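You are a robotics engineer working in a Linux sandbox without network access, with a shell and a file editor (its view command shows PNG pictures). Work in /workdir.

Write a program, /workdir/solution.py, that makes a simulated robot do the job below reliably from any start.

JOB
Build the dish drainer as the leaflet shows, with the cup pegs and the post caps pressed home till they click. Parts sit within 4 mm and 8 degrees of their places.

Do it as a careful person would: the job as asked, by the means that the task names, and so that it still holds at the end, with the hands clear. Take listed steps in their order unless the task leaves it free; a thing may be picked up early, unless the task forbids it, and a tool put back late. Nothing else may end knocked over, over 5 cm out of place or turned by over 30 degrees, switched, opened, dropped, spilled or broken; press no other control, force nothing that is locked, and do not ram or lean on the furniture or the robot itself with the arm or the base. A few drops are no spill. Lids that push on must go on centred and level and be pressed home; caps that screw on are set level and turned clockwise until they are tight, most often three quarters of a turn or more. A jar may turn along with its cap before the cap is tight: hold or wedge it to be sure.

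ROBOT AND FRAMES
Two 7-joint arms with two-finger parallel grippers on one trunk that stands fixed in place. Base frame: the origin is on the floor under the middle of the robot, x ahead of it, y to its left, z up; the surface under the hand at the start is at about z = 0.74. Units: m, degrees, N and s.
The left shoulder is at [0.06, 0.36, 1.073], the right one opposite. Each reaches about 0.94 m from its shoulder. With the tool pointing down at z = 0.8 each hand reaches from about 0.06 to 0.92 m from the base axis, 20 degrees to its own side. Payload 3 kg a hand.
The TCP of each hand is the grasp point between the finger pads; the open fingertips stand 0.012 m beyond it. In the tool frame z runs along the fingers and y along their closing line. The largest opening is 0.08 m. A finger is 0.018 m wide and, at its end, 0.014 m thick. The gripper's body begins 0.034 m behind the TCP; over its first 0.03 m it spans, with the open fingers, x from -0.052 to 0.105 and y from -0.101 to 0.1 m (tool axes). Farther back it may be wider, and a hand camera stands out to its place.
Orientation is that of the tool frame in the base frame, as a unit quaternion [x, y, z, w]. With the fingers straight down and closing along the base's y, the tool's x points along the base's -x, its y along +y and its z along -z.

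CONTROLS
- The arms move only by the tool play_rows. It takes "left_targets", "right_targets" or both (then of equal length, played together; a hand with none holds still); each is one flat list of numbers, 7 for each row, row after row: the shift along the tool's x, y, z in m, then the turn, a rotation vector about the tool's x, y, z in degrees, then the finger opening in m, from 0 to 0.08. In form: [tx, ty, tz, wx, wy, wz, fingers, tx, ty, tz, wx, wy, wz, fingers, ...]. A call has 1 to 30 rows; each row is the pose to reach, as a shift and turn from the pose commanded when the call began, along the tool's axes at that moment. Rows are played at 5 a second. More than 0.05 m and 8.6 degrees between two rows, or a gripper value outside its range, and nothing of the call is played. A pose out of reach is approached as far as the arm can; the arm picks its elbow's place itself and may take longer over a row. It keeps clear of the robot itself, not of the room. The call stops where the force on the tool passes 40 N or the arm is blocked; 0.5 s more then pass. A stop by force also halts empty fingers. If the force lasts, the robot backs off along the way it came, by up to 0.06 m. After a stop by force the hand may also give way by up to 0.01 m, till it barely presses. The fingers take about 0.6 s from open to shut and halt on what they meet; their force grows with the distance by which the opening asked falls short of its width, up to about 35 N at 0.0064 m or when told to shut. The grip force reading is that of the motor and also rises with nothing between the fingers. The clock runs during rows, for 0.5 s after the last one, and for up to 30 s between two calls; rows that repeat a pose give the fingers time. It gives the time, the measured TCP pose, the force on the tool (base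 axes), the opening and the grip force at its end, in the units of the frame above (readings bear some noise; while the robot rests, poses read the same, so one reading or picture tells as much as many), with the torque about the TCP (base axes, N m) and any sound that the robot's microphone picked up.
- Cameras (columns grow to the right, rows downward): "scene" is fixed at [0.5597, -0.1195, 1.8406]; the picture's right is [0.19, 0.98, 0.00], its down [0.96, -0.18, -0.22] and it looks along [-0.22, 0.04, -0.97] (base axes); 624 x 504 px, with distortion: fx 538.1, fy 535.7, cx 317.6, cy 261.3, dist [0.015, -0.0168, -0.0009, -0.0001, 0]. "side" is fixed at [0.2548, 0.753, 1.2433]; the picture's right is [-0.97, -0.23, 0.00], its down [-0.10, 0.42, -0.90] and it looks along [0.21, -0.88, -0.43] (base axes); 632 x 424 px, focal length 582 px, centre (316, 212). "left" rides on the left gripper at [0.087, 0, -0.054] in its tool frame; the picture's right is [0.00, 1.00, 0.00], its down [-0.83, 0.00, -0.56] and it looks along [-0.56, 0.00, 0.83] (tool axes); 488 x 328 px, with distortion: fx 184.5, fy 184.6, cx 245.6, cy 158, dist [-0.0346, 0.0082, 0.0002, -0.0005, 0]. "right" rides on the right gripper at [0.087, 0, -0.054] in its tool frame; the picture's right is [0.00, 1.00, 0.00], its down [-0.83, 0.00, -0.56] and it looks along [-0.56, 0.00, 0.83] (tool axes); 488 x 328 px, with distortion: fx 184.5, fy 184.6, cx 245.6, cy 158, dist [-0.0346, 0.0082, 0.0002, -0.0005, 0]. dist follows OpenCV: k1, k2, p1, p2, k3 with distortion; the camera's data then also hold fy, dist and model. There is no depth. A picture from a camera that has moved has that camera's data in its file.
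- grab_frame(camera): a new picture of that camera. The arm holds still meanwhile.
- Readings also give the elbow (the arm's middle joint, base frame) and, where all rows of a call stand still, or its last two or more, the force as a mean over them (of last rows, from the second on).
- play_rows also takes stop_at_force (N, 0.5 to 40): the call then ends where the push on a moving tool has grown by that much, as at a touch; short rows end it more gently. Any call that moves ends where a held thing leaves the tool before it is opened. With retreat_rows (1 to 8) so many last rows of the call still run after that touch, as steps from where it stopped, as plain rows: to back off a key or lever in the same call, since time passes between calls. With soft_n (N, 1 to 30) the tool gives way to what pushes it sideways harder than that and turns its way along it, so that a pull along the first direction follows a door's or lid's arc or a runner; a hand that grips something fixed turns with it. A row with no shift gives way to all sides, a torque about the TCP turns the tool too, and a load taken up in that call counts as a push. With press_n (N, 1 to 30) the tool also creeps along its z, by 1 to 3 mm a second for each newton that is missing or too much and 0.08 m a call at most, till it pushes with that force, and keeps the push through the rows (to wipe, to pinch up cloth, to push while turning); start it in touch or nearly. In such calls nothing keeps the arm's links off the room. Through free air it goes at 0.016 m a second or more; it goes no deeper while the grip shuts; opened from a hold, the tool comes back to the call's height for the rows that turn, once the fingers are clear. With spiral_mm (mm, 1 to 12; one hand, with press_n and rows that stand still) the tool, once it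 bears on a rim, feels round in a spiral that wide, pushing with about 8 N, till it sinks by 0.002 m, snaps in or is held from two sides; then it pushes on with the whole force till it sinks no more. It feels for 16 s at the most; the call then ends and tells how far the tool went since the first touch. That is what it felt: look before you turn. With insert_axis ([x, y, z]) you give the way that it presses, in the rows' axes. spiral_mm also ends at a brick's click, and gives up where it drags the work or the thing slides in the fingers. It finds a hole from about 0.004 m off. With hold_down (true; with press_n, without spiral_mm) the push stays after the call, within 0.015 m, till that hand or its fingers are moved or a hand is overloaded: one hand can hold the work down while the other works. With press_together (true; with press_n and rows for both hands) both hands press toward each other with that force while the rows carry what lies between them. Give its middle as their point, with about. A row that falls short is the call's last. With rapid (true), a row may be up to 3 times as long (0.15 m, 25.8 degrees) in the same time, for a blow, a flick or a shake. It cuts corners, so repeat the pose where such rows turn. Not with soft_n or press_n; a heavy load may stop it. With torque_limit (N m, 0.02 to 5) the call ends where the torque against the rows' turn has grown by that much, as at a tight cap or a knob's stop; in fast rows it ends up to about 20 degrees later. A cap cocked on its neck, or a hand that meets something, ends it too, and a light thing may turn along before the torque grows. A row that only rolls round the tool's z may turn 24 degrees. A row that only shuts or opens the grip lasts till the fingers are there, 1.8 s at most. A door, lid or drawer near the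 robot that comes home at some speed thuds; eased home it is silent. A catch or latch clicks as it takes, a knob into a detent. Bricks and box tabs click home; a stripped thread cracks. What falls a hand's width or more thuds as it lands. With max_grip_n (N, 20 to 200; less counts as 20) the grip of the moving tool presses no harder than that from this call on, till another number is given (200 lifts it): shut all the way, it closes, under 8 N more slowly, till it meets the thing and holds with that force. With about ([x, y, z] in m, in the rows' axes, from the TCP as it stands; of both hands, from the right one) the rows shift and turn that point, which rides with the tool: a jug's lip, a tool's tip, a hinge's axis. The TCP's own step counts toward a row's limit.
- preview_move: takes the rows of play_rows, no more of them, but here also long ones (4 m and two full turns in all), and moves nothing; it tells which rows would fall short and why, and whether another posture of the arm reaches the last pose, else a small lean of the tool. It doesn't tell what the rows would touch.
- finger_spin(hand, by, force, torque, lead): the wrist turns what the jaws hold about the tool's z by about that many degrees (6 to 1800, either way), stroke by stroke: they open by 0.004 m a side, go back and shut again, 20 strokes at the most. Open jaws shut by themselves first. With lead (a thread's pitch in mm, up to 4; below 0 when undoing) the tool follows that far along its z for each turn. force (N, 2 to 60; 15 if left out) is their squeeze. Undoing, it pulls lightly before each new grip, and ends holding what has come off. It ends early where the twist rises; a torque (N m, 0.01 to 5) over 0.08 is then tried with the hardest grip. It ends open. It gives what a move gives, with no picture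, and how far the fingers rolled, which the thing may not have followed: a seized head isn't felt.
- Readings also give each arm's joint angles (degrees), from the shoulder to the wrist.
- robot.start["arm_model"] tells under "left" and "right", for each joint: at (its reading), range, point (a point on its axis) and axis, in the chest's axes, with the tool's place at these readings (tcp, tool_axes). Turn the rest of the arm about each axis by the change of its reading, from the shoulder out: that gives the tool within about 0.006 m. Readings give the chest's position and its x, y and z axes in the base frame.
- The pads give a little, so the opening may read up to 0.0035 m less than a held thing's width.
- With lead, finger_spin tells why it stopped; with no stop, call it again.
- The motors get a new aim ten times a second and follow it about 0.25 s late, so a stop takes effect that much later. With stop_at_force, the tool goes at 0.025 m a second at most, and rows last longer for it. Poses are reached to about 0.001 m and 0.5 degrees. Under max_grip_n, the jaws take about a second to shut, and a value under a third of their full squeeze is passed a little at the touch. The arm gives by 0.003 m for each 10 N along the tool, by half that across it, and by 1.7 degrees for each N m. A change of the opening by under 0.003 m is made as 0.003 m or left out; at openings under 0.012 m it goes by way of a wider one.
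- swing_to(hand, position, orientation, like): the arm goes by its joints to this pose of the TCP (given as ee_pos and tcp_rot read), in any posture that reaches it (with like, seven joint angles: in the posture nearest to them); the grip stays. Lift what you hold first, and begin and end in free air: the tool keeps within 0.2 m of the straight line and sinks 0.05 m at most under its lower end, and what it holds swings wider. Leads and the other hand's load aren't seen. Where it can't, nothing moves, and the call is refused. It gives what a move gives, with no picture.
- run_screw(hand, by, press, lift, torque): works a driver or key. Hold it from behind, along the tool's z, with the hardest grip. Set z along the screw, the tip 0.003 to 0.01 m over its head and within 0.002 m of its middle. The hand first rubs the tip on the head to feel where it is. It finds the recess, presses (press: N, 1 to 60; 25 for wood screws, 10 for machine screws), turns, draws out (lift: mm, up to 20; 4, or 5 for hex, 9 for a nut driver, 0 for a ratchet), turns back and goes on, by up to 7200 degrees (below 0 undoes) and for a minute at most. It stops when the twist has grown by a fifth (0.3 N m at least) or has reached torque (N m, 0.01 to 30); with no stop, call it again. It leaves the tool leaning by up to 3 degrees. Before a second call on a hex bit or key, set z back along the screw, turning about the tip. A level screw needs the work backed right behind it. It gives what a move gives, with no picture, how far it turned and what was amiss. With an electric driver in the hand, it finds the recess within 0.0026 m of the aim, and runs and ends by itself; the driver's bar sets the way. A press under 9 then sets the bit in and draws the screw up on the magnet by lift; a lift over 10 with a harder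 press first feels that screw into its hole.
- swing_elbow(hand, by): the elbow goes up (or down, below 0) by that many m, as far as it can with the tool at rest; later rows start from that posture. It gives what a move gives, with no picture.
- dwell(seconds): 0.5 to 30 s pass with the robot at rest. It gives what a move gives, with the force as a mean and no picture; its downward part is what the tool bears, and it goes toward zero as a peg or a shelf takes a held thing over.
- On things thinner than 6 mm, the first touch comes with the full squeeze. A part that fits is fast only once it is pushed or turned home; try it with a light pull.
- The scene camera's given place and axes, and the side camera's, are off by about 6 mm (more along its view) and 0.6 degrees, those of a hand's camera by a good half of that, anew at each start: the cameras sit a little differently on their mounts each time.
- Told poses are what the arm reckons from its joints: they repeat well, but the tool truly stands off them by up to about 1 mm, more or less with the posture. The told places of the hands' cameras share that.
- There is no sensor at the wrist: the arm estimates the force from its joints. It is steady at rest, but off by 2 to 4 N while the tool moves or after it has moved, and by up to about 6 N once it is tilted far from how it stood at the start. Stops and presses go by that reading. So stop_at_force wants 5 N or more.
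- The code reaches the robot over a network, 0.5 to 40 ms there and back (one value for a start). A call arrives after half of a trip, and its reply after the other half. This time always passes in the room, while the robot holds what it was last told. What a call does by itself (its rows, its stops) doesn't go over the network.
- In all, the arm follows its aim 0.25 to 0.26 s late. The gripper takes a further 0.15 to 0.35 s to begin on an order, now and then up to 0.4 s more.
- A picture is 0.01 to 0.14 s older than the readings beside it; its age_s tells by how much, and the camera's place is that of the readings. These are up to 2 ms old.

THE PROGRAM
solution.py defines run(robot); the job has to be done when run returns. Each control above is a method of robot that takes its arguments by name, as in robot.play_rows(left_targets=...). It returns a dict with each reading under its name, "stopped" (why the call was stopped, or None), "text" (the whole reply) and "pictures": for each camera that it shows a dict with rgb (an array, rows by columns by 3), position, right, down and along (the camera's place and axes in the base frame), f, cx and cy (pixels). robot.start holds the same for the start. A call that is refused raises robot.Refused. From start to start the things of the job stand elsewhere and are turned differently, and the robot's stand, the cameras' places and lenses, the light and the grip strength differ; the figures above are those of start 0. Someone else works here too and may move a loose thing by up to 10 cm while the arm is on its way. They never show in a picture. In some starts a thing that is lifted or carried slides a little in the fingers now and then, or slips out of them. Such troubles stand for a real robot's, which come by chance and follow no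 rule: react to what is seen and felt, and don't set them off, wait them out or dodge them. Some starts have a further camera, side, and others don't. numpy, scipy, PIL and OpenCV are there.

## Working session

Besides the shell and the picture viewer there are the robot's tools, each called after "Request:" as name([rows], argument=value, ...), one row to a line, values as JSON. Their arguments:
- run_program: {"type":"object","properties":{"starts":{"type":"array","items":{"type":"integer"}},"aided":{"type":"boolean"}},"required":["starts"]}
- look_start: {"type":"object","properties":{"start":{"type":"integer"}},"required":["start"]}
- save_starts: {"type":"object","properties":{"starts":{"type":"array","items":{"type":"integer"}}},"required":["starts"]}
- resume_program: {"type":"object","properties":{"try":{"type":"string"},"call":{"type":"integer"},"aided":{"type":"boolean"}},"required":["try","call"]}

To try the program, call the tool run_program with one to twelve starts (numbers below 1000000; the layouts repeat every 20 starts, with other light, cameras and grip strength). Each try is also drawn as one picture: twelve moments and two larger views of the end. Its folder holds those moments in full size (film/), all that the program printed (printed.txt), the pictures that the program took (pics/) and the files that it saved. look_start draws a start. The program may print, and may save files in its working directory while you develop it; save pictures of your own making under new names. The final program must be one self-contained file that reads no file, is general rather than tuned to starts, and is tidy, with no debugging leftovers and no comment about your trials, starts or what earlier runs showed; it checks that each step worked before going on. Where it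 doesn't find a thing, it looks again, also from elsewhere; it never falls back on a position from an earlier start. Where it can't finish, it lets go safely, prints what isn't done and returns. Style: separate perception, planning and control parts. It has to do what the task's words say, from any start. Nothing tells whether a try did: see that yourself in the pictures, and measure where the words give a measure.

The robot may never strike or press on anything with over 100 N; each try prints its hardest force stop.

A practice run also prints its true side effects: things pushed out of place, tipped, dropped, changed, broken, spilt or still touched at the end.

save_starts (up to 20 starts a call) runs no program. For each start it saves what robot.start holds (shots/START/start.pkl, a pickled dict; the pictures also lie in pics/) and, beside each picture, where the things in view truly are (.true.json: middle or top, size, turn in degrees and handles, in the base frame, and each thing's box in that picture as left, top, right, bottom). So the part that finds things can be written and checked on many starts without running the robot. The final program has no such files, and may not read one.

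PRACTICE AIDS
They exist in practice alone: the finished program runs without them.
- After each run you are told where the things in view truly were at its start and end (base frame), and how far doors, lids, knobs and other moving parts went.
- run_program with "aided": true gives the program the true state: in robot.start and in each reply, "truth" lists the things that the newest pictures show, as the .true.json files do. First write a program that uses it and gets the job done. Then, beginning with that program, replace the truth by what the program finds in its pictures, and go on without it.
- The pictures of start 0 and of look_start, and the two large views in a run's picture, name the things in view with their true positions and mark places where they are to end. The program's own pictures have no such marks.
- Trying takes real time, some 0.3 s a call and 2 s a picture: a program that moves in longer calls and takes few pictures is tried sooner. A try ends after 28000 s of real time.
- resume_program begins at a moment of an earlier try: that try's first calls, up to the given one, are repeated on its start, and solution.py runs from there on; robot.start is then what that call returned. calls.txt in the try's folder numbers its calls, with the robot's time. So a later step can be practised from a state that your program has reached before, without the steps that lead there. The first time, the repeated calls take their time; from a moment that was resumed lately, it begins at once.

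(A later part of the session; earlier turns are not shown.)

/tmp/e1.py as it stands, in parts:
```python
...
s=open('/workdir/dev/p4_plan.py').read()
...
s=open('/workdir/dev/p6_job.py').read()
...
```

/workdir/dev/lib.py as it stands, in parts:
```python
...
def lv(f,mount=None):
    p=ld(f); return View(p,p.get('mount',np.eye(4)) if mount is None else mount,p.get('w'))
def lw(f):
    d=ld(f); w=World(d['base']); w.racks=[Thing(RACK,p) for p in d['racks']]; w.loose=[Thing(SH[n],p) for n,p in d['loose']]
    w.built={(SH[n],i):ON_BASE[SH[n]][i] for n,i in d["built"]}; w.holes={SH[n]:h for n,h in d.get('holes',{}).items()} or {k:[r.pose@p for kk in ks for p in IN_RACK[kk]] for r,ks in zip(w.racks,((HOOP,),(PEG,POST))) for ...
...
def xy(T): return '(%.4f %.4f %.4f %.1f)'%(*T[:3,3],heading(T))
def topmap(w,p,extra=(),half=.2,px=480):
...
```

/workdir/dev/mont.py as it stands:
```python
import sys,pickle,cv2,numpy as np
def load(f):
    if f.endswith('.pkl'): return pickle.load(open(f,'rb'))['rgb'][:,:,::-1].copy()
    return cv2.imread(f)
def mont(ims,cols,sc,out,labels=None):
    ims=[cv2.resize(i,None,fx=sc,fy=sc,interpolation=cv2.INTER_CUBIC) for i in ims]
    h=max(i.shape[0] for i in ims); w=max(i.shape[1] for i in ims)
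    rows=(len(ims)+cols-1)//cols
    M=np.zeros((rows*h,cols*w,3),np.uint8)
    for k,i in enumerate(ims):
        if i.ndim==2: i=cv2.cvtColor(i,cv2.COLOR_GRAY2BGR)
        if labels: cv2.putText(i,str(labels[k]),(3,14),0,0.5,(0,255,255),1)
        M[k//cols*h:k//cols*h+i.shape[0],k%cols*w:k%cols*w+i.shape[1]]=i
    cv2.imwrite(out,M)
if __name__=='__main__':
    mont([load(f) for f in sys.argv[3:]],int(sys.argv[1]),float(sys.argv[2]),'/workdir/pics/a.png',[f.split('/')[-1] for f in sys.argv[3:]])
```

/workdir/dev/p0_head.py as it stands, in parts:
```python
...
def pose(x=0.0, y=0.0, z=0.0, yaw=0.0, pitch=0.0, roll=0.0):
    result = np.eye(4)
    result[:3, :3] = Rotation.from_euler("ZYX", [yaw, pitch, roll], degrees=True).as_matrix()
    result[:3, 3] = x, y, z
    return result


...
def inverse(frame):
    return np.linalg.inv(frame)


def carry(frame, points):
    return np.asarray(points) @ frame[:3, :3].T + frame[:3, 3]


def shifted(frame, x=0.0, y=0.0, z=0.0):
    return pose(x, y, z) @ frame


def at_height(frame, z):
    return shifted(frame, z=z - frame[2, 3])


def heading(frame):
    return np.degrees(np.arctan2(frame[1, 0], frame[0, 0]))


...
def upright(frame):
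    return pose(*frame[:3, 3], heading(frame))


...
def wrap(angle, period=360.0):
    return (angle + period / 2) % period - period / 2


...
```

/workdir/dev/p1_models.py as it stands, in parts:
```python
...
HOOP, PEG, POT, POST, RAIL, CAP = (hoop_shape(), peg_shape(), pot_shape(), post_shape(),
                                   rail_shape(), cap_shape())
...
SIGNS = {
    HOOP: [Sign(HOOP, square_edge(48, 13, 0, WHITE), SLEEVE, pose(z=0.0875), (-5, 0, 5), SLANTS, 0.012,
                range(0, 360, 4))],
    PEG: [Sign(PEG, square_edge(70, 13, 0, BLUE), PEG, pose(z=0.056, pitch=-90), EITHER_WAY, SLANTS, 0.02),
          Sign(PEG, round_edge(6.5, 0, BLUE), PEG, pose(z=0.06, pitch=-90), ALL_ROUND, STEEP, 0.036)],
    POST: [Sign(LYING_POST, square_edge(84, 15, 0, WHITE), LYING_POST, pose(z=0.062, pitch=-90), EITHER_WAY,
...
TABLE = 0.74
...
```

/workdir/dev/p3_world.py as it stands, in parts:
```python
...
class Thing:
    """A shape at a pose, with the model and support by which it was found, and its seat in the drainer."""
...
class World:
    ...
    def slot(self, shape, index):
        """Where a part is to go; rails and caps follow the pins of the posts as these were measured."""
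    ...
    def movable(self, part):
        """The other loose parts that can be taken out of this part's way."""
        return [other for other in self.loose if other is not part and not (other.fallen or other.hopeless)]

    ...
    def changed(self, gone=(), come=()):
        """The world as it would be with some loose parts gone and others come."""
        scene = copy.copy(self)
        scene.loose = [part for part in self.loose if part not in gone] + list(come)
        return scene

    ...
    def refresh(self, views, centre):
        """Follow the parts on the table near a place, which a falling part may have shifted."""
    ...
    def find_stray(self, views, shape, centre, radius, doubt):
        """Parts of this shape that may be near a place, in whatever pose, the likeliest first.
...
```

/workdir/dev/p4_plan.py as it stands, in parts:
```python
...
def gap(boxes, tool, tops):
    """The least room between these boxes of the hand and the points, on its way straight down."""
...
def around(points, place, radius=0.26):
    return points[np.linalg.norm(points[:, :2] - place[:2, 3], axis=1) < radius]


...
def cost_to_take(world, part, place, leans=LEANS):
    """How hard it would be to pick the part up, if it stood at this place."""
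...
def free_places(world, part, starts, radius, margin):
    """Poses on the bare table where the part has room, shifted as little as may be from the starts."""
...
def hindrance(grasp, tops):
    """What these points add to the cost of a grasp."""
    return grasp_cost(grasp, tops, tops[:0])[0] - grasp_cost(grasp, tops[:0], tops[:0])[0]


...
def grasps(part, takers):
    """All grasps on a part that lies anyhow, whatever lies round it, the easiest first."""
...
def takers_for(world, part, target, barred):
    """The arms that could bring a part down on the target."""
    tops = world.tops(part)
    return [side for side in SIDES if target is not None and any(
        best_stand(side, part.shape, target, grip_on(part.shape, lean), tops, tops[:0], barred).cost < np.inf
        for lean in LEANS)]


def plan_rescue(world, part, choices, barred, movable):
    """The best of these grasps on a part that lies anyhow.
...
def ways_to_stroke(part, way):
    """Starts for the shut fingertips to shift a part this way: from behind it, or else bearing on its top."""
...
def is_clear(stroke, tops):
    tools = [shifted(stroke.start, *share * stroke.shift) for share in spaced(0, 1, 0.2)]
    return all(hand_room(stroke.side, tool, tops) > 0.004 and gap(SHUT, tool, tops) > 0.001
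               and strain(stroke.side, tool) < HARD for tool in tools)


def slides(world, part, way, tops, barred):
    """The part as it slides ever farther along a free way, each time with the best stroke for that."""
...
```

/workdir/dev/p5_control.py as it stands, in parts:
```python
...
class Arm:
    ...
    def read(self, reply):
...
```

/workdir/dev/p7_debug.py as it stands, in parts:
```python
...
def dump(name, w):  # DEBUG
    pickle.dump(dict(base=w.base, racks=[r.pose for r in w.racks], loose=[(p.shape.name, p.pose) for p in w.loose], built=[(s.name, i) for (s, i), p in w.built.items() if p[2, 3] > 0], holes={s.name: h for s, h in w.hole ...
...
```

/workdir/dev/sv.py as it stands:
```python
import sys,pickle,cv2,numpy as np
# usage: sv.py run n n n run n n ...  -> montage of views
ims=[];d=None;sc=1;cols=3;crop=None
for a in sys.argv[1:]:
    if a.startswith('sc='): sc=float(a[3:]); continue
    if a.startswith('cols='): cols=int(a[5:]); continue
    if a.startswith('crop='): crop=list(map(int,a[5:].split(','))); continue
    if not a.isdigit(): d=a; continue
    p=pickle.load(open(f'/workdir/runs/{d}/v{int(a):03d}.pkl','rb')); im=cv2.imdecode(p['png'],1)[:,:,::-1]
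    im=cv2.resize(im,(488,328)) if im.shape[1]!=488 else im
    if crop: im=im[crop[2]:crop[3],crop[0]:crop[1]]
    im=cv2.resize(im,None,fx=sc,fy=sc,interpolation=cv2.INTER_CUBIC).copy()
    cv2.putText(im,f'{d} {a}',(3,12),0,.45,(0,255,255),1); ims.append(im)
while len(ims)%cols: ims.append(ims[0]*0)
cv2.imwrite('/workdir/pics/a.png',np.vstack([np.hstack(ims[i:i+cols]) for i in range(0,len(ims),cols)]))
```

View /workdir/pics/a.png

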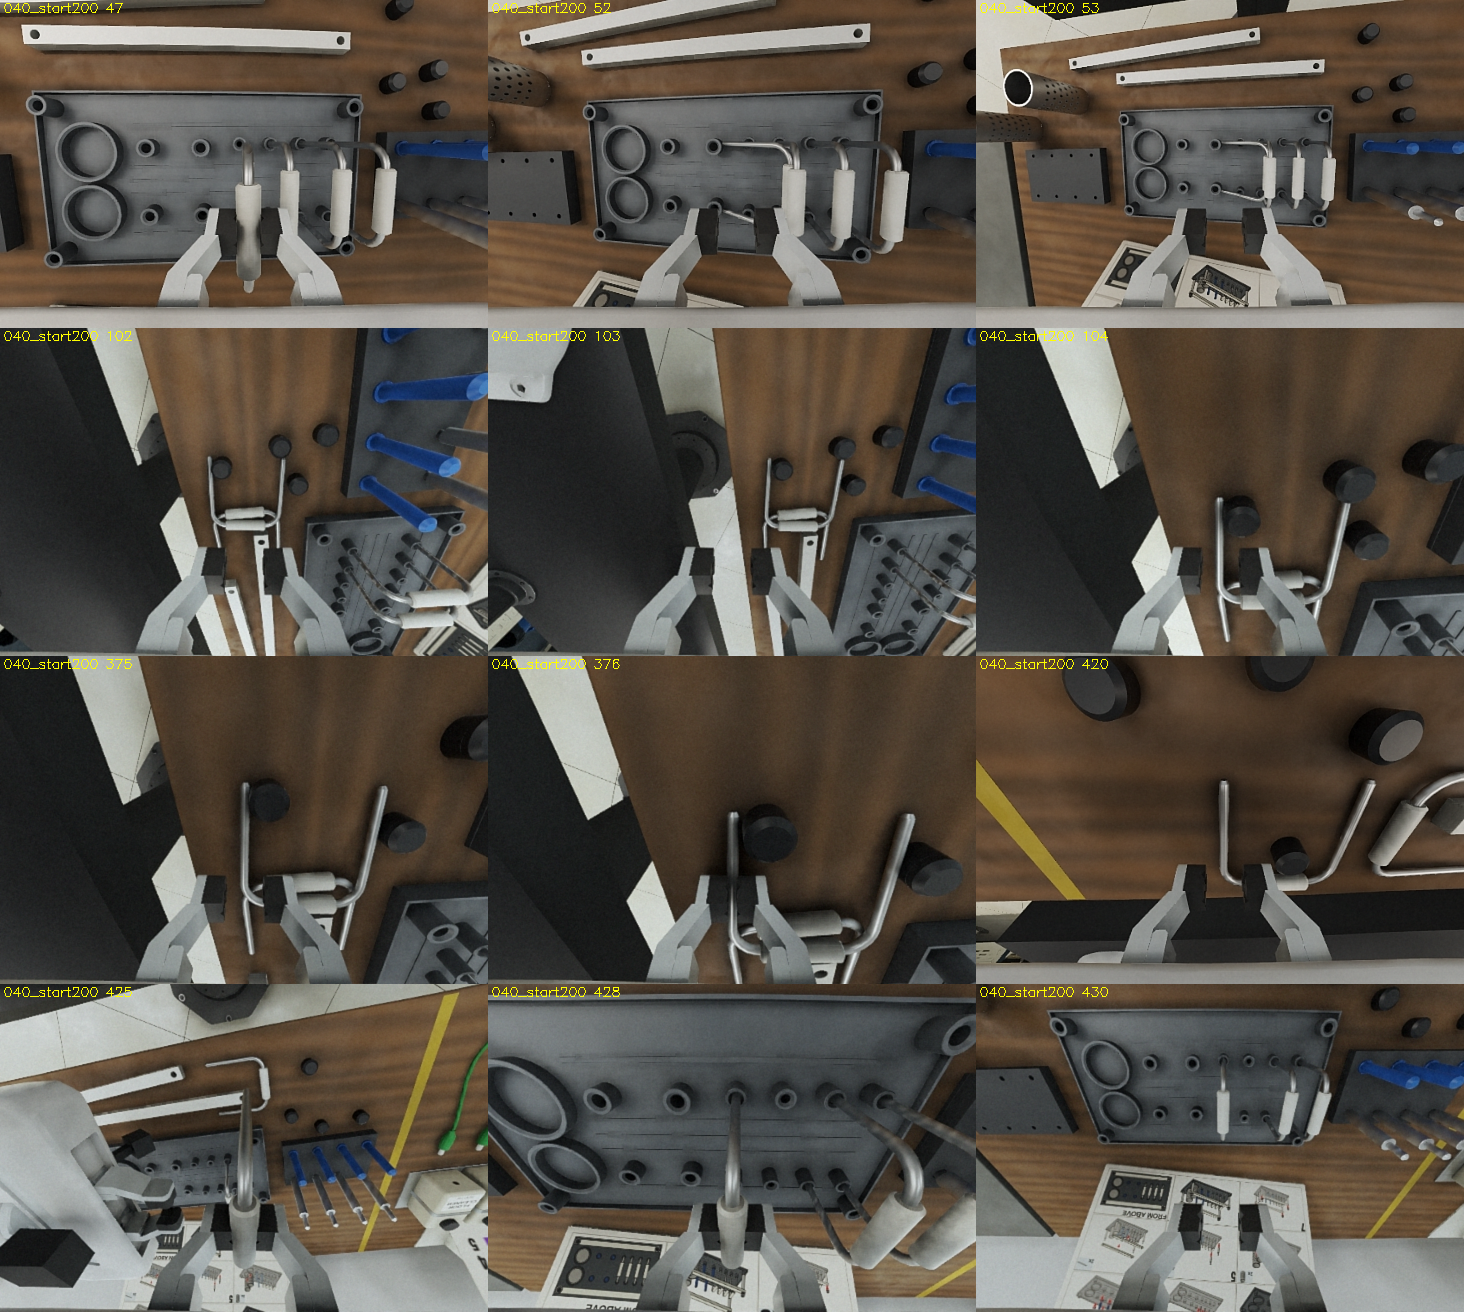

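```bash
cd /workdir; cat > dev/t43.py <<'EOF'
import glob,re,collections
rows=collections.defaultdict(list)
for d in sorted(glob.glob('/workdir/runs/0[2-4]*')):
    try: L=open(d+'/log.txt').read().splitlines()
    except: continue
    idx=[i for i,l in enumerate(L) if ' INSTALL ' in l]+[len(L)]
    for a,b in zip(idx,idx[1:]):
        name=L[a].split()[3]; lean=int(L[a].split('lean ')[1].split()[0])
        seg=L[a:b]
        cutat=next((i for i,l in enumerate(seg) if 'TROUBLE' in l),len(seg)); 
        n=sum(' seated ' in l for l in seg[:cutat]); slip=any('SLIP' in l or 'INJECT' in l for l in seg[:cutat])
        if n: rows[name,lean].append((n,cutat<len(seg) and not slip,d[14:]))
for k in sorted(rows):
    r=rows[k]; print(k,len(r),'retries',sum(x[0]>1 for x in r),'trouble',[x[2] for x in r if x[1]], [x[2] for x in r if x[0]>1][:8] if k[0]=='hoop' else '')
EOF
python3 dev/t43.py; grep -h "INSTALL plate hoop" runs/03[3-9]*/log.txt runs/040*/log.txt | grep -v "lean 0" | cut -c1-120; grep -B3 -A6 "passed\|40 N\|blocked" runs/040_start205/log.txt | cut -c1-200 | head -60
```

```text
('cap', -20) 14 retries 0 trouble [] 
('cap', -10) 48 retries 0 trouble ['023_start19', '033_start32', '033_start33'] 
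('cap', 0) 220 retries 0 trouble ['037_start51'] 
('cap', 10) 15 retries 0 trouble [] 
('cap', 20) 1 retries 0 trouble [] 
('cap', 30) 1 retries 0 trouble [] 
('hoop', -30) 8 retries 1 trouble [] ['039_start57']
('hoop', -20) 18 retries 0 trouble [] []
('hoop', -10) 16 retries 0 trouble [] []
('hoop', 0) 333 retries 3 trouble [] ['022_start3', '037_start49', '037_start54']
('hoop', 10) 1 retries 0 trouble [] []
('hoop', 20) 6 retries 2 trouble [] ['036_start15', '037_start55']
('hoop', 30) 1 retries 1 trouble ['040_start200'] ['040_start200']
('peg', -10) 110 retries 2 trouble ['040_start204'] 
('peg', 0) 241 retries 2 trouble ['022_start6', '023_start8'] 
('post', -30) 1 retries 0 trouble [] 
('post', -20) 6 retries 0 trouble [] 
('post', -10) 180 retries 1 trouble [] 
('post', 0) 83 retries 0 trouble [] 
('post', 10) 50 retries 0 trouble [] 
('pot', -30) 1 retries 1 trouble ['022_start8'] 
('pot', -20) 19 retries 3 trouble [] 
('pot', -10) 8 retries 1 trouble [] 
('pot', 0) 123 retries 4 trouble ['022_start8', '022_start8', '022_start8'] 
('pot', 10) 10 retries 1 trouble [] 
('pot', 20) 2 retries 1 trouble ['040_start203'] 
('rail', -10) 2 retries 0 trouble [] 
('rail', 0) 123 retries 2 trouble ['023_start17', '023_start17', '025_start14', '025_start5', '030_start26', '036_start11', '037_start53'] 
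('rail', 10) 3 retries 0 trouble [] 
('rail', 20) 22 retries 0 trouble ['033_start41'] 
('rail', 30) 4 retries 0 trouble [] 
025 INSTALL plate hoop 0 right 4.9 (0.5161 -0.4018 0.7440 -179.9) lean -30 [0.1 t180 o27] [1.8 t0 o27]
015 INSTALL plate hoop 0 right 5.7 (0.5163 -0.4503 0.7440 -179.8) lean 20 [0.0 t180 o27] [3.7 t180 o27]
024 INSTALL plate hoop 0 right 4.5 (0.5160 -0.4001 0.7440 -179.9) lean -30 [0.1 t180 o27] [1.4 t0 o27]
037 INSTALL plate hoop 0 right 4.4 (0.5149 -0.3997 0.7450 -179.6) lean -30 [0.0 t180 o27] [1.4 t0 o27]
020 INSTALL plate hoop 0 right 3.5 (0.6155 -0.3028 0.7440 0.3) lean -20 [0.0 t0 o27] [1.5 t0 o27]
025 INSTALL plate hoop 0 right 4.2 (0.5168 -0.5014 0.7440 -0.1) lean -20 [0.1 t0 o27] [2.1 t0 o27]
015 INSTALL plate hoop 0 right 4.6 (0.5169 -0.3527 0.7440 -179.7) lean 20 [0.0 t180 o27] [2.6 t180 o27]
039 INSTALL plate hoop 3 right 3.6 (0.5177 -0.4907 0.7440 -179.7) lean 10 [0.1 t180 o27] [2.5 t0 o20]
029 INSTALL plate hoop 0 right 5.1 (0.5164 -0.6400 0.7440 -179.8) lean -30 [0.2 t180 o27] [1.2 t0 o27]
020 INSTALL plate hoop 0 right 5.0 (0.5163 -0.6376 0.7440 0.3) lean -20 [0.1 t0 o27] [2.2 t0 o27]
015 INSTALL plate hoop 0 right 5.7 (0.5166 -0.4506 0.7440 -179.8) lean 20 [0.0 t180 o27] [3.6 t180 o27]
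034 INSTALL plate hoop 0 right 1.4 (0.5162 -0.3998 0.7440 0.4) lean -10 [0.0 t0 o27] [0.4 t0 o27]
199 INSTALL plate hoop 1 right 3.7 (0.5177 -0.3969 0.7440 -179.7) lean 10 [0.0 t180 o27] [2.5 t0 o20]
201 INSTALL plate hoop 1 right 3.7 (0.5176 -0.3976 0.7449 179.9) lean -10 [0.0 t180 o27] [2.5 t0 o20]
215 INSTALL plate hoop 2 right 3.5 (0.5168 -0.3966 0.7458 180.0) lean 10 [0.0 t180 o27] [2.5 t0 o20]
217 INSTALL plate hoop 2 right 3.5 (0.5175 -0.3971 0.7455 -179.9) lean -10 [0.0 t180 o27] [2.5 t0 o20]
025 INSTALL plate hoop 0 right 1.6 (0.5159 -0.3997 0.7440 -179.9) lean -10 [0.0 t180 o27] [0.6 t0 o27]
015 INSTALL plate hoop 0 right 4.3 (0.6176 -0.3002 0.7440 0.3) lean -20 [0.3 t0 o27] [2.0 t0 o27]
020 INSTALL plate hoop 0 right 4.6 (0.5177 -0.4006 0.7440 -179.7) lean -20 [0.0 t180 o27] [2.6 t0 o27]
020 INSTALL plate hoop 0 right 1.3 (0.5177 -0.5002 0.7440 -180.0) lean -10 [0.1 t180 o27] [0.2 t0 o27]
015 INSTALL plate hoop 0 right 6.0 (0.5172 -0.5430 0.7440 -180.0) lean 20 [0.1 t180 o27] [3.5 t180 o27]
037 INSTALL plate hoop 0 right 4.5 (0.5162 -0.4025 0.7440 -180.0) lean -30 [0.1 t180 o27] [1.4 t0 o27]
020 INSTALL plate hoop 0 right 3.5 (0.6166 -0.3021 0.7440 -179.7) lean -20 [0.0 t180 o27] [1.5 t0 o27]
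025 INSTALL plate hoop 0 right 3.9 (0.5160 -0.5002 0.7440 0.2) lean -20 [0.1 t0 o27] [1.8 t0 o27]
015 INSTALL plate hoop 0 right 3.8 (0.5163 -0.3518 0.7440 0.5) lean -10 [0.5 t0 o27] [2.3 t0 o27]
035 INSTALL plate hoop 0 right 5.2 (0.5166 -0.6403 0.7440 0.3) lean -30 [0.2 t0 o27] [1.3 t0 o27]
025 INSTALL plate hoop 0 right 1.4 (0.5159 -0.3996 0.7440 -179.8) lean -10 [0.0 t180 o27] [0.4 t0 o27]
015 INSTALL plate hoop 0 right 4.0 (0.5155 -0.3495 0.7440 -179.7) lean -10 [0.6 t180 o27] [2.4 t0 o27]
039 INSTALL plate hoop 3 right 6.9 (0.5162 -0.4875 0.7440 -179.7) lean 30 [1.2 t180 o27] [2.7 t0 o20]
087 INSTALL plate hoop 3 left 6.9 (0.4017 0.0446 0.9354 -7.6) lean 20 [2.3 t0 o23] [2.6 t0 o20]
020 INSTALL plate hoop 0 right 5.2 (0.5145 -0.6406 0.7440 -0.0) lean -20 [0.1 t0 o27] [2.4 t0 o27]
025 INSTALL plate hoop 0 right 1.4 (0.5146 -0.4015 0.7440 0.3) lean -10 [0.0 t0 o27] [0.3 t0 o27]
125    elbow right -0.009 [10 6 21 151 9 36 23]
125    ! right [] stopped in row 11 (right hand): F (0.3812 -0.0895 0.7689 178.2) [1.9 0.2 1.8]
125    push 0.7658 (0.3812 -0.0895 0.7689 178.2) [1.9 0.2 1.8]
126    ! right [] stopped in row 27 (right hand): the force on the tool passed its limit at 40 N (the readings are from after the stop) (0.3717 -0.2976 0.7533 178.3) [-5.7 2.3 -4.6]
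127    ! right [] stopped in row 1 (right hand): the force on the tool passed its limit at 40 N (the readings are from after the stop) (0.3732 -0.2961 0.7517 178.1) [1.2 -1.6 0.6]
127 TROUBLE a cup peg has gone astray
127    elbow right -0.026 [-28 -17 -15 135 -5 61 -41]
127 HUNT cup peg [0.38 -0.21 0.75]
127    elbow right -0.026 [-28 -17 -15 135 -5 61 -41]
132    stray cup peg [0.58 -0.02 0.76] 96 0.62 166 True True
132    stray cup peg [0.38 -0.12 0.75] 83 0.61 461 True True
```

```bash
cd /workdir; cat > dev/t44.py <<'EOF'
from lib import *
ims=[]
for run,n,c,sh in (('040_start201',290,(.38,-.29,.75),POST),('040_start202',135,None,PEG)):
    R='/workdir/runs/%s/'%run
    w=lw(R+'d%03d.pkl'%n); w.first_views=[]
    if c:
        vs=[lv(R+'v%03d.pkl'%i) for i in range(n+6,n+11)]
        w.refresh(vs,np.array(c))
        SIGNS[POST]=SIGNS[POST][:1]
        p=w.find_stray(vs,sh,np.array(c),.05,.006)[0]; w.loose.append(p)
    else:
        w.loose.append(Thing(RAIL,pose(.3430,-.072,.74,4)))
        p=[q for q in w.loose if q.fallen][0]
    pickle.dump(dict(base=w.base, racks=[r.pose for r in w.racks], loose=[(p.shape.name, p.pose) for p in w.loose], built=[(s.name, i) for (s, i), p in w.built.items()], holes={s.name: h for s, h in w.holes.items()}, table=w.table, bench=w.bench, clutter=w.clutter, leaflet=w.leaflet), open('/workdir/dev/h_%s.pkl'%run, 'wb'))
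    print(carry(inverse(w.base),p.middle),(inverse(w.base)@p.pose)[:3,2])
    ims.append(topmap(w,p,half=.3,px=600))
cv2.imwrite('/workdir/pics/a.png',np.hstack(ims))
EOF
cd dev; python3 t44.py
```

```text
000    stray corner post [0.38 -0.29 0.75] 91 0.85 682 True True
000    stray corner post [0.38 -0.29 0.75] 91 0.85 682 False True
[-0.1106 -0.0397  0.0092] [ 0.0015 -0.9999 -0.0116]
[-0.1203 -0.0156  0.0086] [-0.3285 -0.9432 -0.0496]
```

View /workdir/pics/a.png

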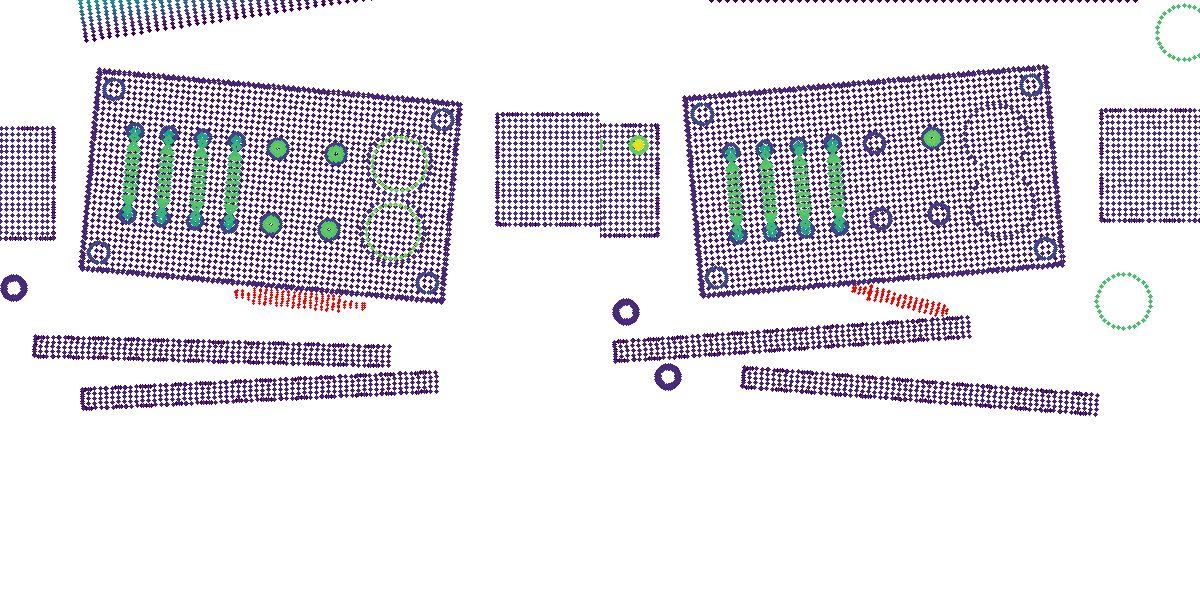

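```bash
cd /workdir; grep -E "INJECT|SLIP|TROUBLE|FOUND|RESCUE|HOPELESS|NUDGE|LAY|ASIDE" runs/040_start205/log.txt | cut -c1-140 | head -24;  python3 dev/sv.py sc=1 cols=3 040_start205 124 125 126 127 128 133; grep -E "^14[0-5]" runs/040_start202/log.txt | cut -c1-150 | tail -8
```

```text
015 ASIDE side rail 0 left (0.2973 -0.0546 0.7400 4.2) (0.2923 -0.0546 0.7400 0.7) [0.7 t180 o33] [0.8 t180 o33]
020 ASIDE side rail 0 left (0.3564 -0.1299 0.7400 2.2) (0.3414 -0.1299 0.7400 0.7) [0.9 t180 o33] [0.8 t180 o33]
067 INJECT (0.3420 -0.0119 0.8677 174.4)
067 TROUBLE a cup peg has gone astray
077 FOUND cup peg [0.38 -0.06 0.75] 93 true [-85.7 -234 -41.7] 0
077 NUDGE cup peg left (0.3819 -0.0437 0.7729 174.6) [-5.45 -0 0] [-1.22 -12.7 -0] True
079 TROUBLE a cup peg has gone astray
089 FOUND cup peg [0.38 -0.07 0.75] 94 true [-85.7 -245 -41.8] 0
089 NUDGE cup peg left (0.3816 -0.0553 0.7733 175.7) [-4.33 -0 0] [-0.85 -11.3 -0] True
091 TROUBLE a cup peg has gone astray
101 FOUND cup peg [0.38 -0.08 0.75] 94 true [-85.5 -258 -41.6] 0
101 NUDGE cup peg left (0.3817 -0.0677 0.7734 175.8) [-4.19 -0 0] [-1.74 -1.5 0] True
103 TROUBLE a cup peg has gone astray
113 FOUND cup peg [0.38 -0.09 0.75] 94 true [-85.9 -259 -41.7] 0
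113 NUDGE cup peg right (0.3813 -0.0693 0.7732 176.0) [-3.96 -0 -0] [-0.78 -11.3 -0] True
115 TROUBLE a cup peg has gone astray
125 FOUND cup peg [0.38 -0.11 0.75] 93 true [-85.6 -279 -43.4] 0
125 NUDGE cup peg right (0.3809 -0.0889 0.7708 178.2) [-1.81 -0 -0] [-0.69 -21.8 -0] True
127 TROUBLE a cup peg has gone astray
142 FOUND cup peg [0.38 -0.12 0.75] 93 true [-84.7 -296 -41.7] 0
142 NUDGE cup peg right (0.3808 -0.1902 0.7573 179.5) [-0.47 -0 0] [0.11 13.2 0] False
144 TROUBLE a cup peg has gone astray
154 FOUND cup peg [0.38 0.01 0.75] 94 true [-82.6 -167 -39.8] 0
154 RESCUE cup peg 1 right 7.2 False skew 0 [] [-0 0 3] [90.2 11.4 0] 0.022
140    stray side rail [0.34 -0.07 0.75] 1 1.0 872 True True
140    stray side rail [0.34 -0.04 0.75] 3 0.63 867 True True
140    stray side rail [0.41 -0.17 0.76] 4 0.53 860 True False
140    elbow right 0.063 [20 -34 22 159 23 67 26]
145    stray side rail [0.34 -0.07 0.75] 1 0.99 860 True True
145 FOUND side rail [0.34 -0.07 0.75] 0 true [1.53 0.54 0] 0
145 HOPELESS cup peg [0.38 -0.18 0.75]
145    elbow right -0.069 [-6 -21 -36 135 -14 63 -34]
```

View /workdir/pics/a.png

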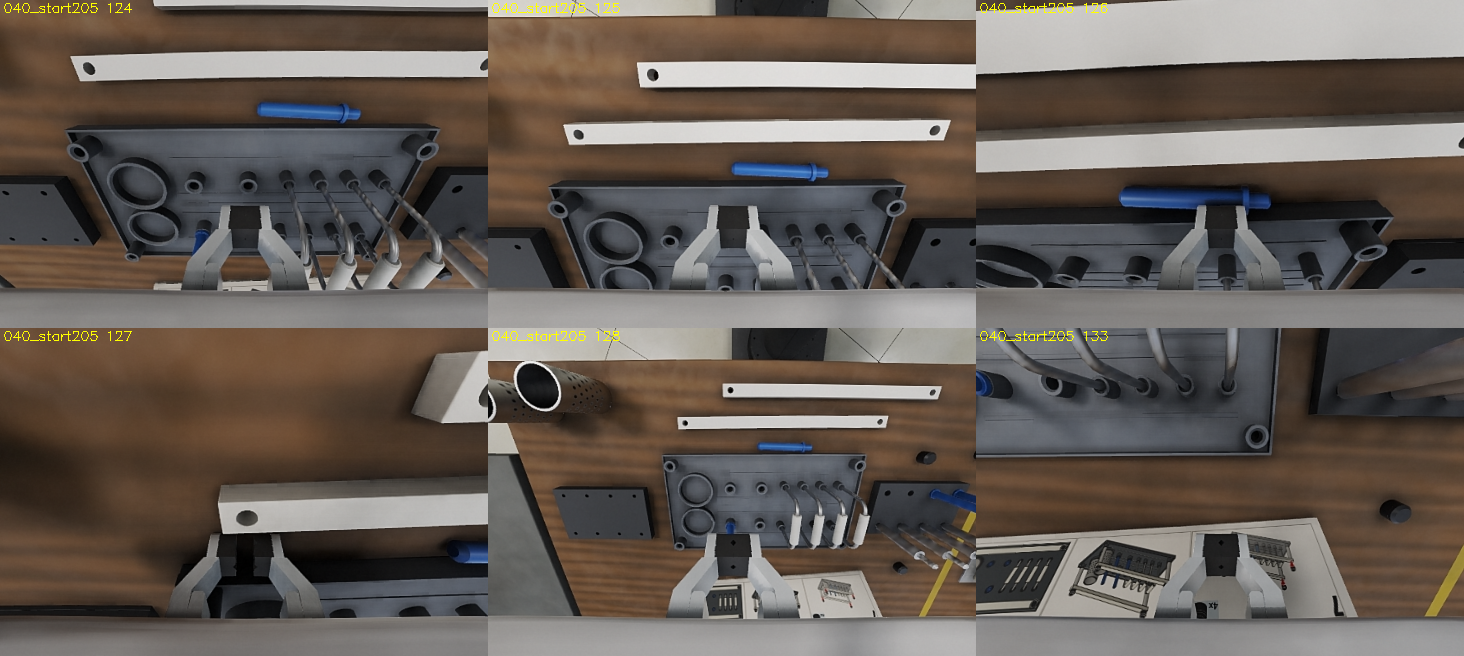

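```bash
cd /workdir/dev; cat > t45.py <<'EOF'
from lib import *
w=lw('h_040_start201.pkl'); p=w.loose[-1]
tops = around(np.r_[w.tops(p), w.clutter], p.pose, 0.45)
spine = heading(p.pose @ SIGNS[p.shape][0].spine)
choices=grasps(p,takers_for(w,p,w.slot(POST,0),()))
print(len(choices), spine)
for turn in range(0,360,45):
    way=pose(yaw=spine+turn)[:3,0]
    least=min(gap(p.shape.box, shifted(p.pose, z=0.005), tops) - 0.002, 0)
    g=gap(p.shape.box, shifted(p.pose, *0.023*way + (0, 0, 0.005)), tops)
    st=list(ways_to_stroke(p,way)); ok=[s for s in st if is_clear(s._replace(shift=s.shift+0.023*way),tops)]
    s=list(slides(w,p,way,tops,()))
    print(turn,way,round(least,4),round(g,4),len(st),len(ok),[round(x[0],3) for x in s], s and s[-1][2].on_top)
    for d,m,_ in s[-1:]:
        g=plan_rescue(w.changed([p],[m]),m,choices,(),w.movable(p)); print('    ',g and (g.cost,[b.shape.name for b in g.blockers]))
EOF
time python3 t45.py
```

```text
2058 -95.19933956070807
0 [-0.0906 -0.9959 -0.    ] 0 0.0026 544 12 [np.float64(0.015), np.float64(0.03), np.float64(0.045), np.float64(0.06), np.float64(0.075), np.float64(0.09)] False
     None
45 [ 0.6401 -0.7683 -0.    ] 0 -0.0044 544 6 [] []
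90 [ 0.9959 -0.0906 -0.    ] 0 -0.0044 544 0 [] []
135 [0.7683 0.6401 0.    ] 0 -0.0044 544 6 [] []
180 [0.0906 0.9959 0.    ] 0 0.0027 544 6 [np.float64(0.015), np.float64(0.03), np.float64(0.045), np.float64(0.06), np.float64(0.075), np.float64(0.09), np.float64(0.105), np.float64(0.12), np.float64(0.135), np.float64(0.15), np.float64(0.165), np.float64(0.18), np.float64(0.195)] True
     (np.float64(7.985950983794658), [])
225 [-0.6401  0.7683  0.    ] 0 0.0172 544 6 [np.float64(0.015), np.float64(0.03)] True
     (np.float64(43.112415189655344), ['side rail', 'side rail'])
270 [-0.9959  0.0906  0.    ] 0 0.0097 544 6 [np.float64(0.015)] True
     None
315 [-0.7683 -0.6401  0.    ] 0 0.0152 544 6 [np.float64(0.015), np.float64(0.03)] True
     None
real	0m17.969s
user	0m18.056s
sys	0m0.096s
```

```bash
cd /workdir/dev; cat > t46.py <<'EOF'
from lib import *
R='/workdir/runs/040_start202/'
w=lw(R+'d135.pkl'); p=[q for q in w.loose if q.fallen][0]
vs=[lv(R+'v%03d.pkl'%i) for i in range(141,146)]
w.refresh(vs,np.array([.34,-.07,.75]))
r=w.find_stray(vs,RAIL,np.array([.34,-.07,.75]),.05,.006)[0]; w.loose.append(r); print(xy(r.pose))
pickle.dump(dict(base=w.base, racks=[r.pose for r in w.racks], loose=[(p.shape.name, p.pose) for p in w.loose], built=[(s.name, i) for (s, i), p in w.built.items()], holes={s.name: h for s, h in w.holes.items()}, table=w.table, bench=w.bench, clutter=w.clutter, leaflet=w.leaflet), open('/workdir/dev/h_040_start202.pkl', 'wb'))
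choices=grasps(p,takers_for(w,p,w.slot(PEG,1),()))
g=plan_rescue(w,p,choices,(),w.movable(p)); print(g and (g.cost,[b.shape.name for b in g.blockers]))
for b in g.blockers:
    print(xy(b.pose),'take',cost_to_take(w,b,upright(b.pose)),'without peg',cost_to_take(w.changed([p]),b,upright(b.pose)))
    here=at_height(upright(b.pose),TABLE)
    pl=list(free_places(w,b,[here@pose(yaw=t) for t in (0,wrap(heading(w.base)-heading(here),180))],.3,.012)); print(len(pl))
    print([(xy(q),round(hindrance(g,Thing(RAIL,q).tops),1),round(cost_to_take(w.changed([p]),b,q),1)) for q in pl[:40:2]])
cv2.imwrite('/workdir/pics/a.png',topmap(w,p,half=.5,px=800))
EOF
time python3 t46.py; cat t28.py
```

```text
000    stray side rail [0.34 -0.07 0.75] 1 0.99 860 True True
000    stray side rail [0.34 -0.04 0.75] 1 0.64 866 True True
000    stray side rail [0.41 -0.16 0.76] 76 0.56 764 True True
000    stray side rail [0.41 -0.15 0.76] 57 0.52 766 True False
000    stray side rail [0.41 -0.17 0.76] 13 0.5 757 True False
(0.3445 -0.0715 0.7400 -176.1)
(np.float64(18.440328479761884), ['side rail'])
(0.3445 -0.0715 0.7400 -176.1) take inf without peg inf
274
[('(0.3445 0.0085 0.7400 -175.0)', 0, np.float64(3.4)), ('(0.3445 -0.1915 0.7400 -176.1)', inf, np.float64(0.7)), ('(0.3395 0.0485 0.7400 -175.0)', 0, inf), ('(0.3345 0.1085 0.7400 -176.1)', 0, inf), ('(0.3345 0.1485 0.7400 -176.1)', 0, np.float64(0.8)), ('(0.3295 0.1685 0.7400 -175.0)', 0, np.float64(0.8)), ('(0.3245 0.1885 0.7400 -175.0)', 0, np.float64(0.8)), ('(0.6145 -0.0315 0.7400 -175.0)', 0, inf), ('(0.6195 -0.0715 0.7400 -175.0)', 0, inf), ('(0.6195 -0.0515 0.7400 -176.1)', 0, inf), ('(0.6145 -0.0115 0.7400 -176.1)', 0, inf), ('(0.6095 0.0085 0.7400 -175.0)', 0, inf), ('(0.6195 -0.0315 0.7400 -176.1)', 0, inf), ('(0.6245 -0.0715 0.7400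 -176.1)', 0, inf), ('(0.6245 -0.0915 0.7400 -176.1)', 0, inf), ('(0.6245 -0.0515 0.7400 -176.1)', 0, inf), ('(0.6195 -0.0115 0.7400 -176.1)', 0, inf), ('(0.6145 0.0085 0.7400 -176.1)', 0, inf), ('(0.6245 -0.1115 0.7400 -176.1)', 0, inf), ('(0.6245 -0.0315 0.7400 -176.1)', 0, inf)]
# sample resting poses of dropped rods/caps; which means give a grasp?
from lib import *
import lib
from scipy.spatial import ConvexHull
def rest(w,sh,c,th,rng):
    tops=around(w.tops(),pose(*c,0))
    if sh is CAP:
        P=pose(*c,0,th,0,[0,90,180][rng.integers(3)])@pose(z=-.009); p=Thing(sh,P)
        d=np.linalg.norm(tops[:,:2]-c,axis=1)<.013; zs=tops[d,2]
        z=max(zs.max(initial=TABLE),TABLE)
        if z>TABLE+.019 or (len(zs) and np.ptp(zs)>.003): return None
        return Thing(sh,shifted(P,z=z-p.points[:,2].min()))
    r={PEG:.0065,POST:.0079,POT:.027}[sh]; L=sh.height; u=np.array([np.cos(np.radians(th)),np.sin(np.radians(th))])
    s=(tops[:,:2]-c)@u; t=(tops[:,:2]-c)@[-u[1],u[0]]; m=(abs(s)<L/2)&(abs(t)<r)
    h=tops[m,2]+np.sqrt(r*r-t[m]**2)
    if len(h) and tops[m,2].max()>TABLE+.035: return None
    S=np.r_[s[m],-L/2,L/2]; H=np.r_[h,TABLE+r,TABLE+r]
    sl=min(np.linspace(-.5,.5,101),key=lambda k:(H-k*S).max()); z=(H-sl*S).max()
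    return Thing(sh,pose(*c,z,th,90-np.degrees(np.arctan(sl)))@pose(z=-L/2))
def cases(sh,N,seed):
    rng=np.random.default_rng(seed); fs=sorted(glob.glob('/workdir/runs/02[5-9]*/world.pkl'))
    while N:
        f=fs[rng.integers(len(fs))]; w=lw(f).at_step(sh); k=rng.integers(len(ON_BASE[sh]))
        w.built=dict(w.built)
        for i in range(k): w.built[sh,i]=ON_BASE[sh][i]
        ps=w.parts(sh)
        if len(ps)<=k: continue
        src=ps[k]; w.loose=[p for p in w.loose if p not in ps[:k+1]]
        if sh is CAP: w.loose=[p for p in w.loose if p.shape is CAP]
        tgt=w.slot(sh,k)
        if rng.random()<.4: c=tgt[:2,3]; where='slot'
        else:
            tr=track(plan_route(w,'right' if sh is POT else 'left',src.pose,tgt)); c=tr[rng.integers(len(tr))]; where='way'
        for _ in range(30):
            q=c+rng.normal(0,.035,2)
            if not w.on_table(np.r_[q,0][None])[0] or cKDTree(w.clutter[:,:2]).query(q)[0]<.02: continue
            p=rest(w,sh,q,rng.uniform(0,360),rng)
            if p: w.loose.append(p); N-=1; yield f.split('/')[-2],k,where,w,p,tgt; break
if __name__=='__main__':
    sh=SH[sys.argv[1]]; n=0
    for name,k,where,w,p,tgt in cases(sh,int(sys.argv[2]),1):
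        t=time.time(); ch=grasps(p,takers_for(w,p,tgt,())); g,mv=plan_unblocking(w,p,ch,()); st=None
        if g is not None: n+=1; continue
        st=plan_nudge(w,p,ch,())
        if st is None: g,mv=plan_unblocking(w.loosened(),p,ch,())
        if st is None and g is None:
            l=w.loosened(); st=plan_nudge(l.changed([q for q in l.loose if q.seat]),p,ch,()); where+=' BARE' if st else ''
        l=difference(w.base,pose(*p.middle))[:2]*1e3; ax=(inverse(w.base)@p.pose)[:3,2]
        print(name[4:],k,where,'at %4.0f %4.0f dir %3.0f'%(*l,np.degrees(np.arctan2(ax[1],ax[0]))%180),('nudge',np.round(st.shift[:2],3),st.on_top) if st else 'NONE' if g is None else 'cost %.1f skew %d handed %d %s'%(g.cost,g.skew,g.handed,[b.shape.name.split()[1]+('*' if b.seat else '') for b in g.blockers]),'%.0fs'%(time.time()-t),flush=True)
    print('plain',n)
real	0m30.667s
user	0m30.684s
sys	0m0.140s
```

View /workdir/pics/a.png

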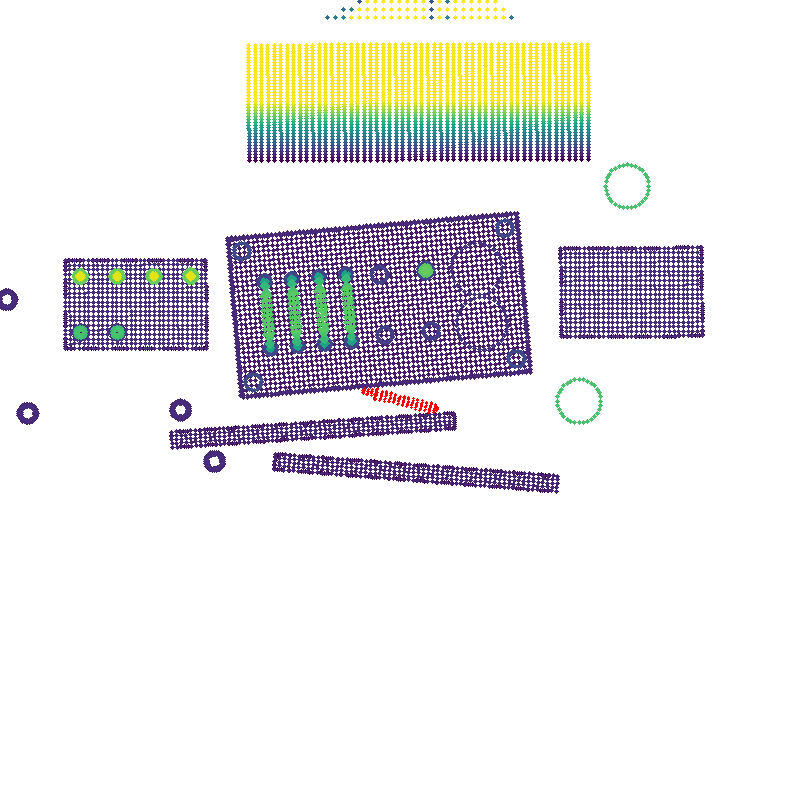

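```bash
cd /workdir; cat > dev/t47.py <<'EOF'
import glob,numpy as np
for d in sorted(glob.glob('/workdir/runs/0[2-4]*')):
    try: L=open(d+'/log.txt').read().splitlines()
    except: continue
    for i,l in enumerate(L):
        if ' NUDGE ' in l:
            name=l.split()[3]
            f=lambda ms:next(([float(x) for x in m.split('[')[1].split(']')[0].split()] for m in ms if ' FOUND ' in m and name in m),None)
            a,b=f(L[:i][::-1]),f(L[i:])
            print(d[14:],name,l.split('[')[2].split(']')[0],l.split()[-1],a,b and a and np.round((np.array(b)-a)[:2]*100))
EOF
python3 dev/t47.py; for s in 203 204; do echo == $s; grep -E "INJECT|SLIP|TROUBLE|FOUND|HOPELESS|NUDGE|ASIDE" runs/040_start$s/log.txt | grep -v "gone astray" | cut -c1-110; done;  sed -n '/^154 RESCUE/,$p' runs/040_start205/log.txt | grep -E "INJECT|SLIP|TROUBLE|FOUND|HOPELESS|NUDGE|ASIDE"  | grep -v "gone astray" | cut -c1-110
```

```text
029_start0 peg 0.11 -2.3 -0 False [0.36, -0.12, 0.75] [ 0. -1.]
029_start0 peg 0.1 -2.3 -0 False [0.36, -0.13, 0.75] [ 0. -2.]
029_start0 peg 0.08 -2.3 -0 False [0.36, -0.15, 0.75] [ 0. -2.]
029_start0 peg 0.06 -2.3 -0 False [0.36, -0.17, 0.75] [ 0. -1.]
029_start0 post 0 -2.3 -0 False [0.35, -0.01, 0.75] [ 0. -2.]
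029_start0 post 0.01 -2.3 -0 False [0.35, -0.03, 0.75] [ 0. -2.]
030_start26 rail 0.11 5.3 0 True [0.58, -0.1, 0.8] None
033_start32 cap 1.43 1.8 0 True None None
033_start41 rail -2.3 0.03 0 True [0.38, -0.2, 0.75] [-2.  0.]
036_start3 peg -1.67 -1.59 0 True [0.35, -0.06, 0.75] [0. 0.]
036_start5 rail -2.7 -0.05 0 False [0.36, -0.14, 0.75] [-2.  0.]
037_start53 rail 1.59 1.66 0 True [0.29, -0.09, 0.75] [ 5. -3.]
037_start53 rail -2.7 -0.06 0 False [0.34, -0.12, 0.75] [-2.  0.]
039_start60 peg -0.66 10.2 0 False [0.38, -0.11, 0.75] [-1. 10.]
040_start201 peg -1.99 3.24 0 True [0.39, -0.15, 0.75] [-1.  1.]
040_start201 peg -1.27 1.92 0 True [0.38, -0.14, 0.75] [0. 0.]
040_start204 hoop 1.79 2.02 0 False [0.53, -0.18, 0.76] [2. 2.]
040_start205 peg -1.22 -12.7 -0 True [0.38, -0.06, 0.75] [ 0. -1.]
040_start205 peg -0.85 -11.3 -0 True [0.38, -0.07, 0.75] [ 0. -1.]
040_start205 peg -1.74 -1.5 0 True [0.38, -0.08, 0.75] [ 0. -1.]
040_start205 peg -0.78 -11.3 -0 True [0.38, -0.09, 0.75] [ 0. -2.]
040_start205 peg -0.69 -21.8 -0 True [0.38, -0.11, 0.75] [ 0. -1.]
040_start205 peg 0.11 13.2 0 False [0.38, -0.12, 0.75] [ 0. 13.]
== 203
058 ASIDE side rail 0 right (0.3890 -0.0574 0.7400 -3.2) (0.3840 -0.0574 0.7400 -1.9) [0.8 t0 o33] [0.8 t0 o33
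066 INJECT (0.5562 -0.1568 0.8863 179.6)
076 FOUND plate hoop [0.56 -0.11 0.76] 88 true [1.01 -1.31 2.7] 88
092 INJECT (0.5637 -0.3010 0.8768 -179.8)
102 FOUND plate hoop [0.58 -0.25 0.77] 88 true [1.06 -1.39 2.49] 87
134 INJECT (0.4082 -0.1087 0.8682 166.9)
144 FOUND cup peg [0.44 -0.12 0.76] 96 true [-72.8 -390 -27.7] 0
159 INJECT (0.3857 -0.0611 0.8685 170.9)
169 FOUND cup peg [0.39 -0.11 0.76] 92 true [-130 -385 -27.1] 0
184 INJECT (0.4520 0.1496 0.8721 177.5)
194 FOUND cup peg [0.49 0.12 0.76] 72 true [0.6 2.31 1.89] 72
217 INJECT (0.5654 -0.2051 0.8787 -167.0)
227 FOUND cutlery pot [0.46 -0.48 0.79] 0 true [0.91 -1.54 0] 0
242 TROUBLE a cutlery pot does not go home
253 FOUND cutlery pot [0.38 0.26 0.79] 0 true [0.79 0.37 0] 0
301 FOUND cutlery pot [0.63 -0.15 0.78] 95 true [2.08 -2.43 0.26] 97
346 FOUND cutlery pot [0.39 0.25 0.77] 89 true [1 -1.24 0.46] 90
== 204
042 INJECT (0.5147 -0.2938 0.8804 179.7)
052 FOUND plate hoop [0.53 -0.18 0.76] 88 true [0.17 -0.67 0.8] 88
052 NUDGE plate hoop right (0.5020 -0.2396 0.7665 -131.6) [48.4 -0 0] [1.79 2.02 0] False
064 FOUND plate hoop [0.55 -0.16 0.76] 88 true [0.76 -1.6 1.06] 88
079 FOUND plate hoop [0.33 0.14 0.75] 88 true [1.61 -1.2 3.76] 88
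083 TROUBLE a plate hoop could not be handed over
094 FOUND plate hoop [0.33 0.15 0.75] 87 true [1.85 -0.42 3.63] 88
098 TROUBLE a plate hoop could not be handed over
109 FOUND plate hoop [0.34 0.14 0.75] 88 true [2.01 -0.31 3.37] 88
125 INJECT (0.4023 -0.0211 0.8857 -164.8)
135 FOUND cup peg [0.37 0.02 0.76] 77 true [-99.6 -150 -31.7] 0
147 TROUBLE a cup peg has turned in the fingers
158 FOUND cup peg [0.26 -0.08 0.75] 93 true [-204 -257 -42] 0
180 INJECT (0.4021 0.0107 0.8737 176.9)
190 FOUND cup peg [0.37 -0.06 0.75] 93 true [0.23 -1.2 0.9] 92
190 ASIDE side rail 0 left (0.3403 -0.1170 0.7400 1.4) (0.2653 -0.0370 0.7400 -0.8) [2.4 t180 o33] [2.6 t180 o
210 INJECT (0.3723 -0.0592 0.8644 175.1)
220 FOUND cup peg [0.36 -0.11 0.75] 93 true [0.38 0.37 2.31] 92
237 INJECT (0.5461 -0.3104 0.8537 -150.7)
247 FOUND cutlery pot [0.55 -0.31 0.8] 0 true [-0.14 -0.61 0.37] 0
251 INJECT (0.4775 -0.3093 0.9314 164.3)
261 FOUND cutlery pot [0.48 -0.31 0.8] 0 true [-0.4 -0.64 0.36] 0
341 FOUND post cap [0.39 0.19 0.75] 0 true [-203 537 -129] 0
169 FOUND cup peg [0.37 0.09 0.75] 92 true [-91.5 -79.4 -41.4] 0
198 INJECT (0.5033 -0.3868 0.8765 176.7)
238 FOUND cutlery pot [0.47 -0.34 0.78] 71 true [0.99 0.53 -0.61] 71
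263 FOUND cutlery pot [0.34 -0.37 0.79] 0 true [-0.85 -0.64 0] 0
267 INJECT (0.4615 -0.2849 0.9346 165.8)
277 FOUND cutlery pot [0.46 -0.28 0.8] 0 true [-0.2 -0.01 0.52] 0
```

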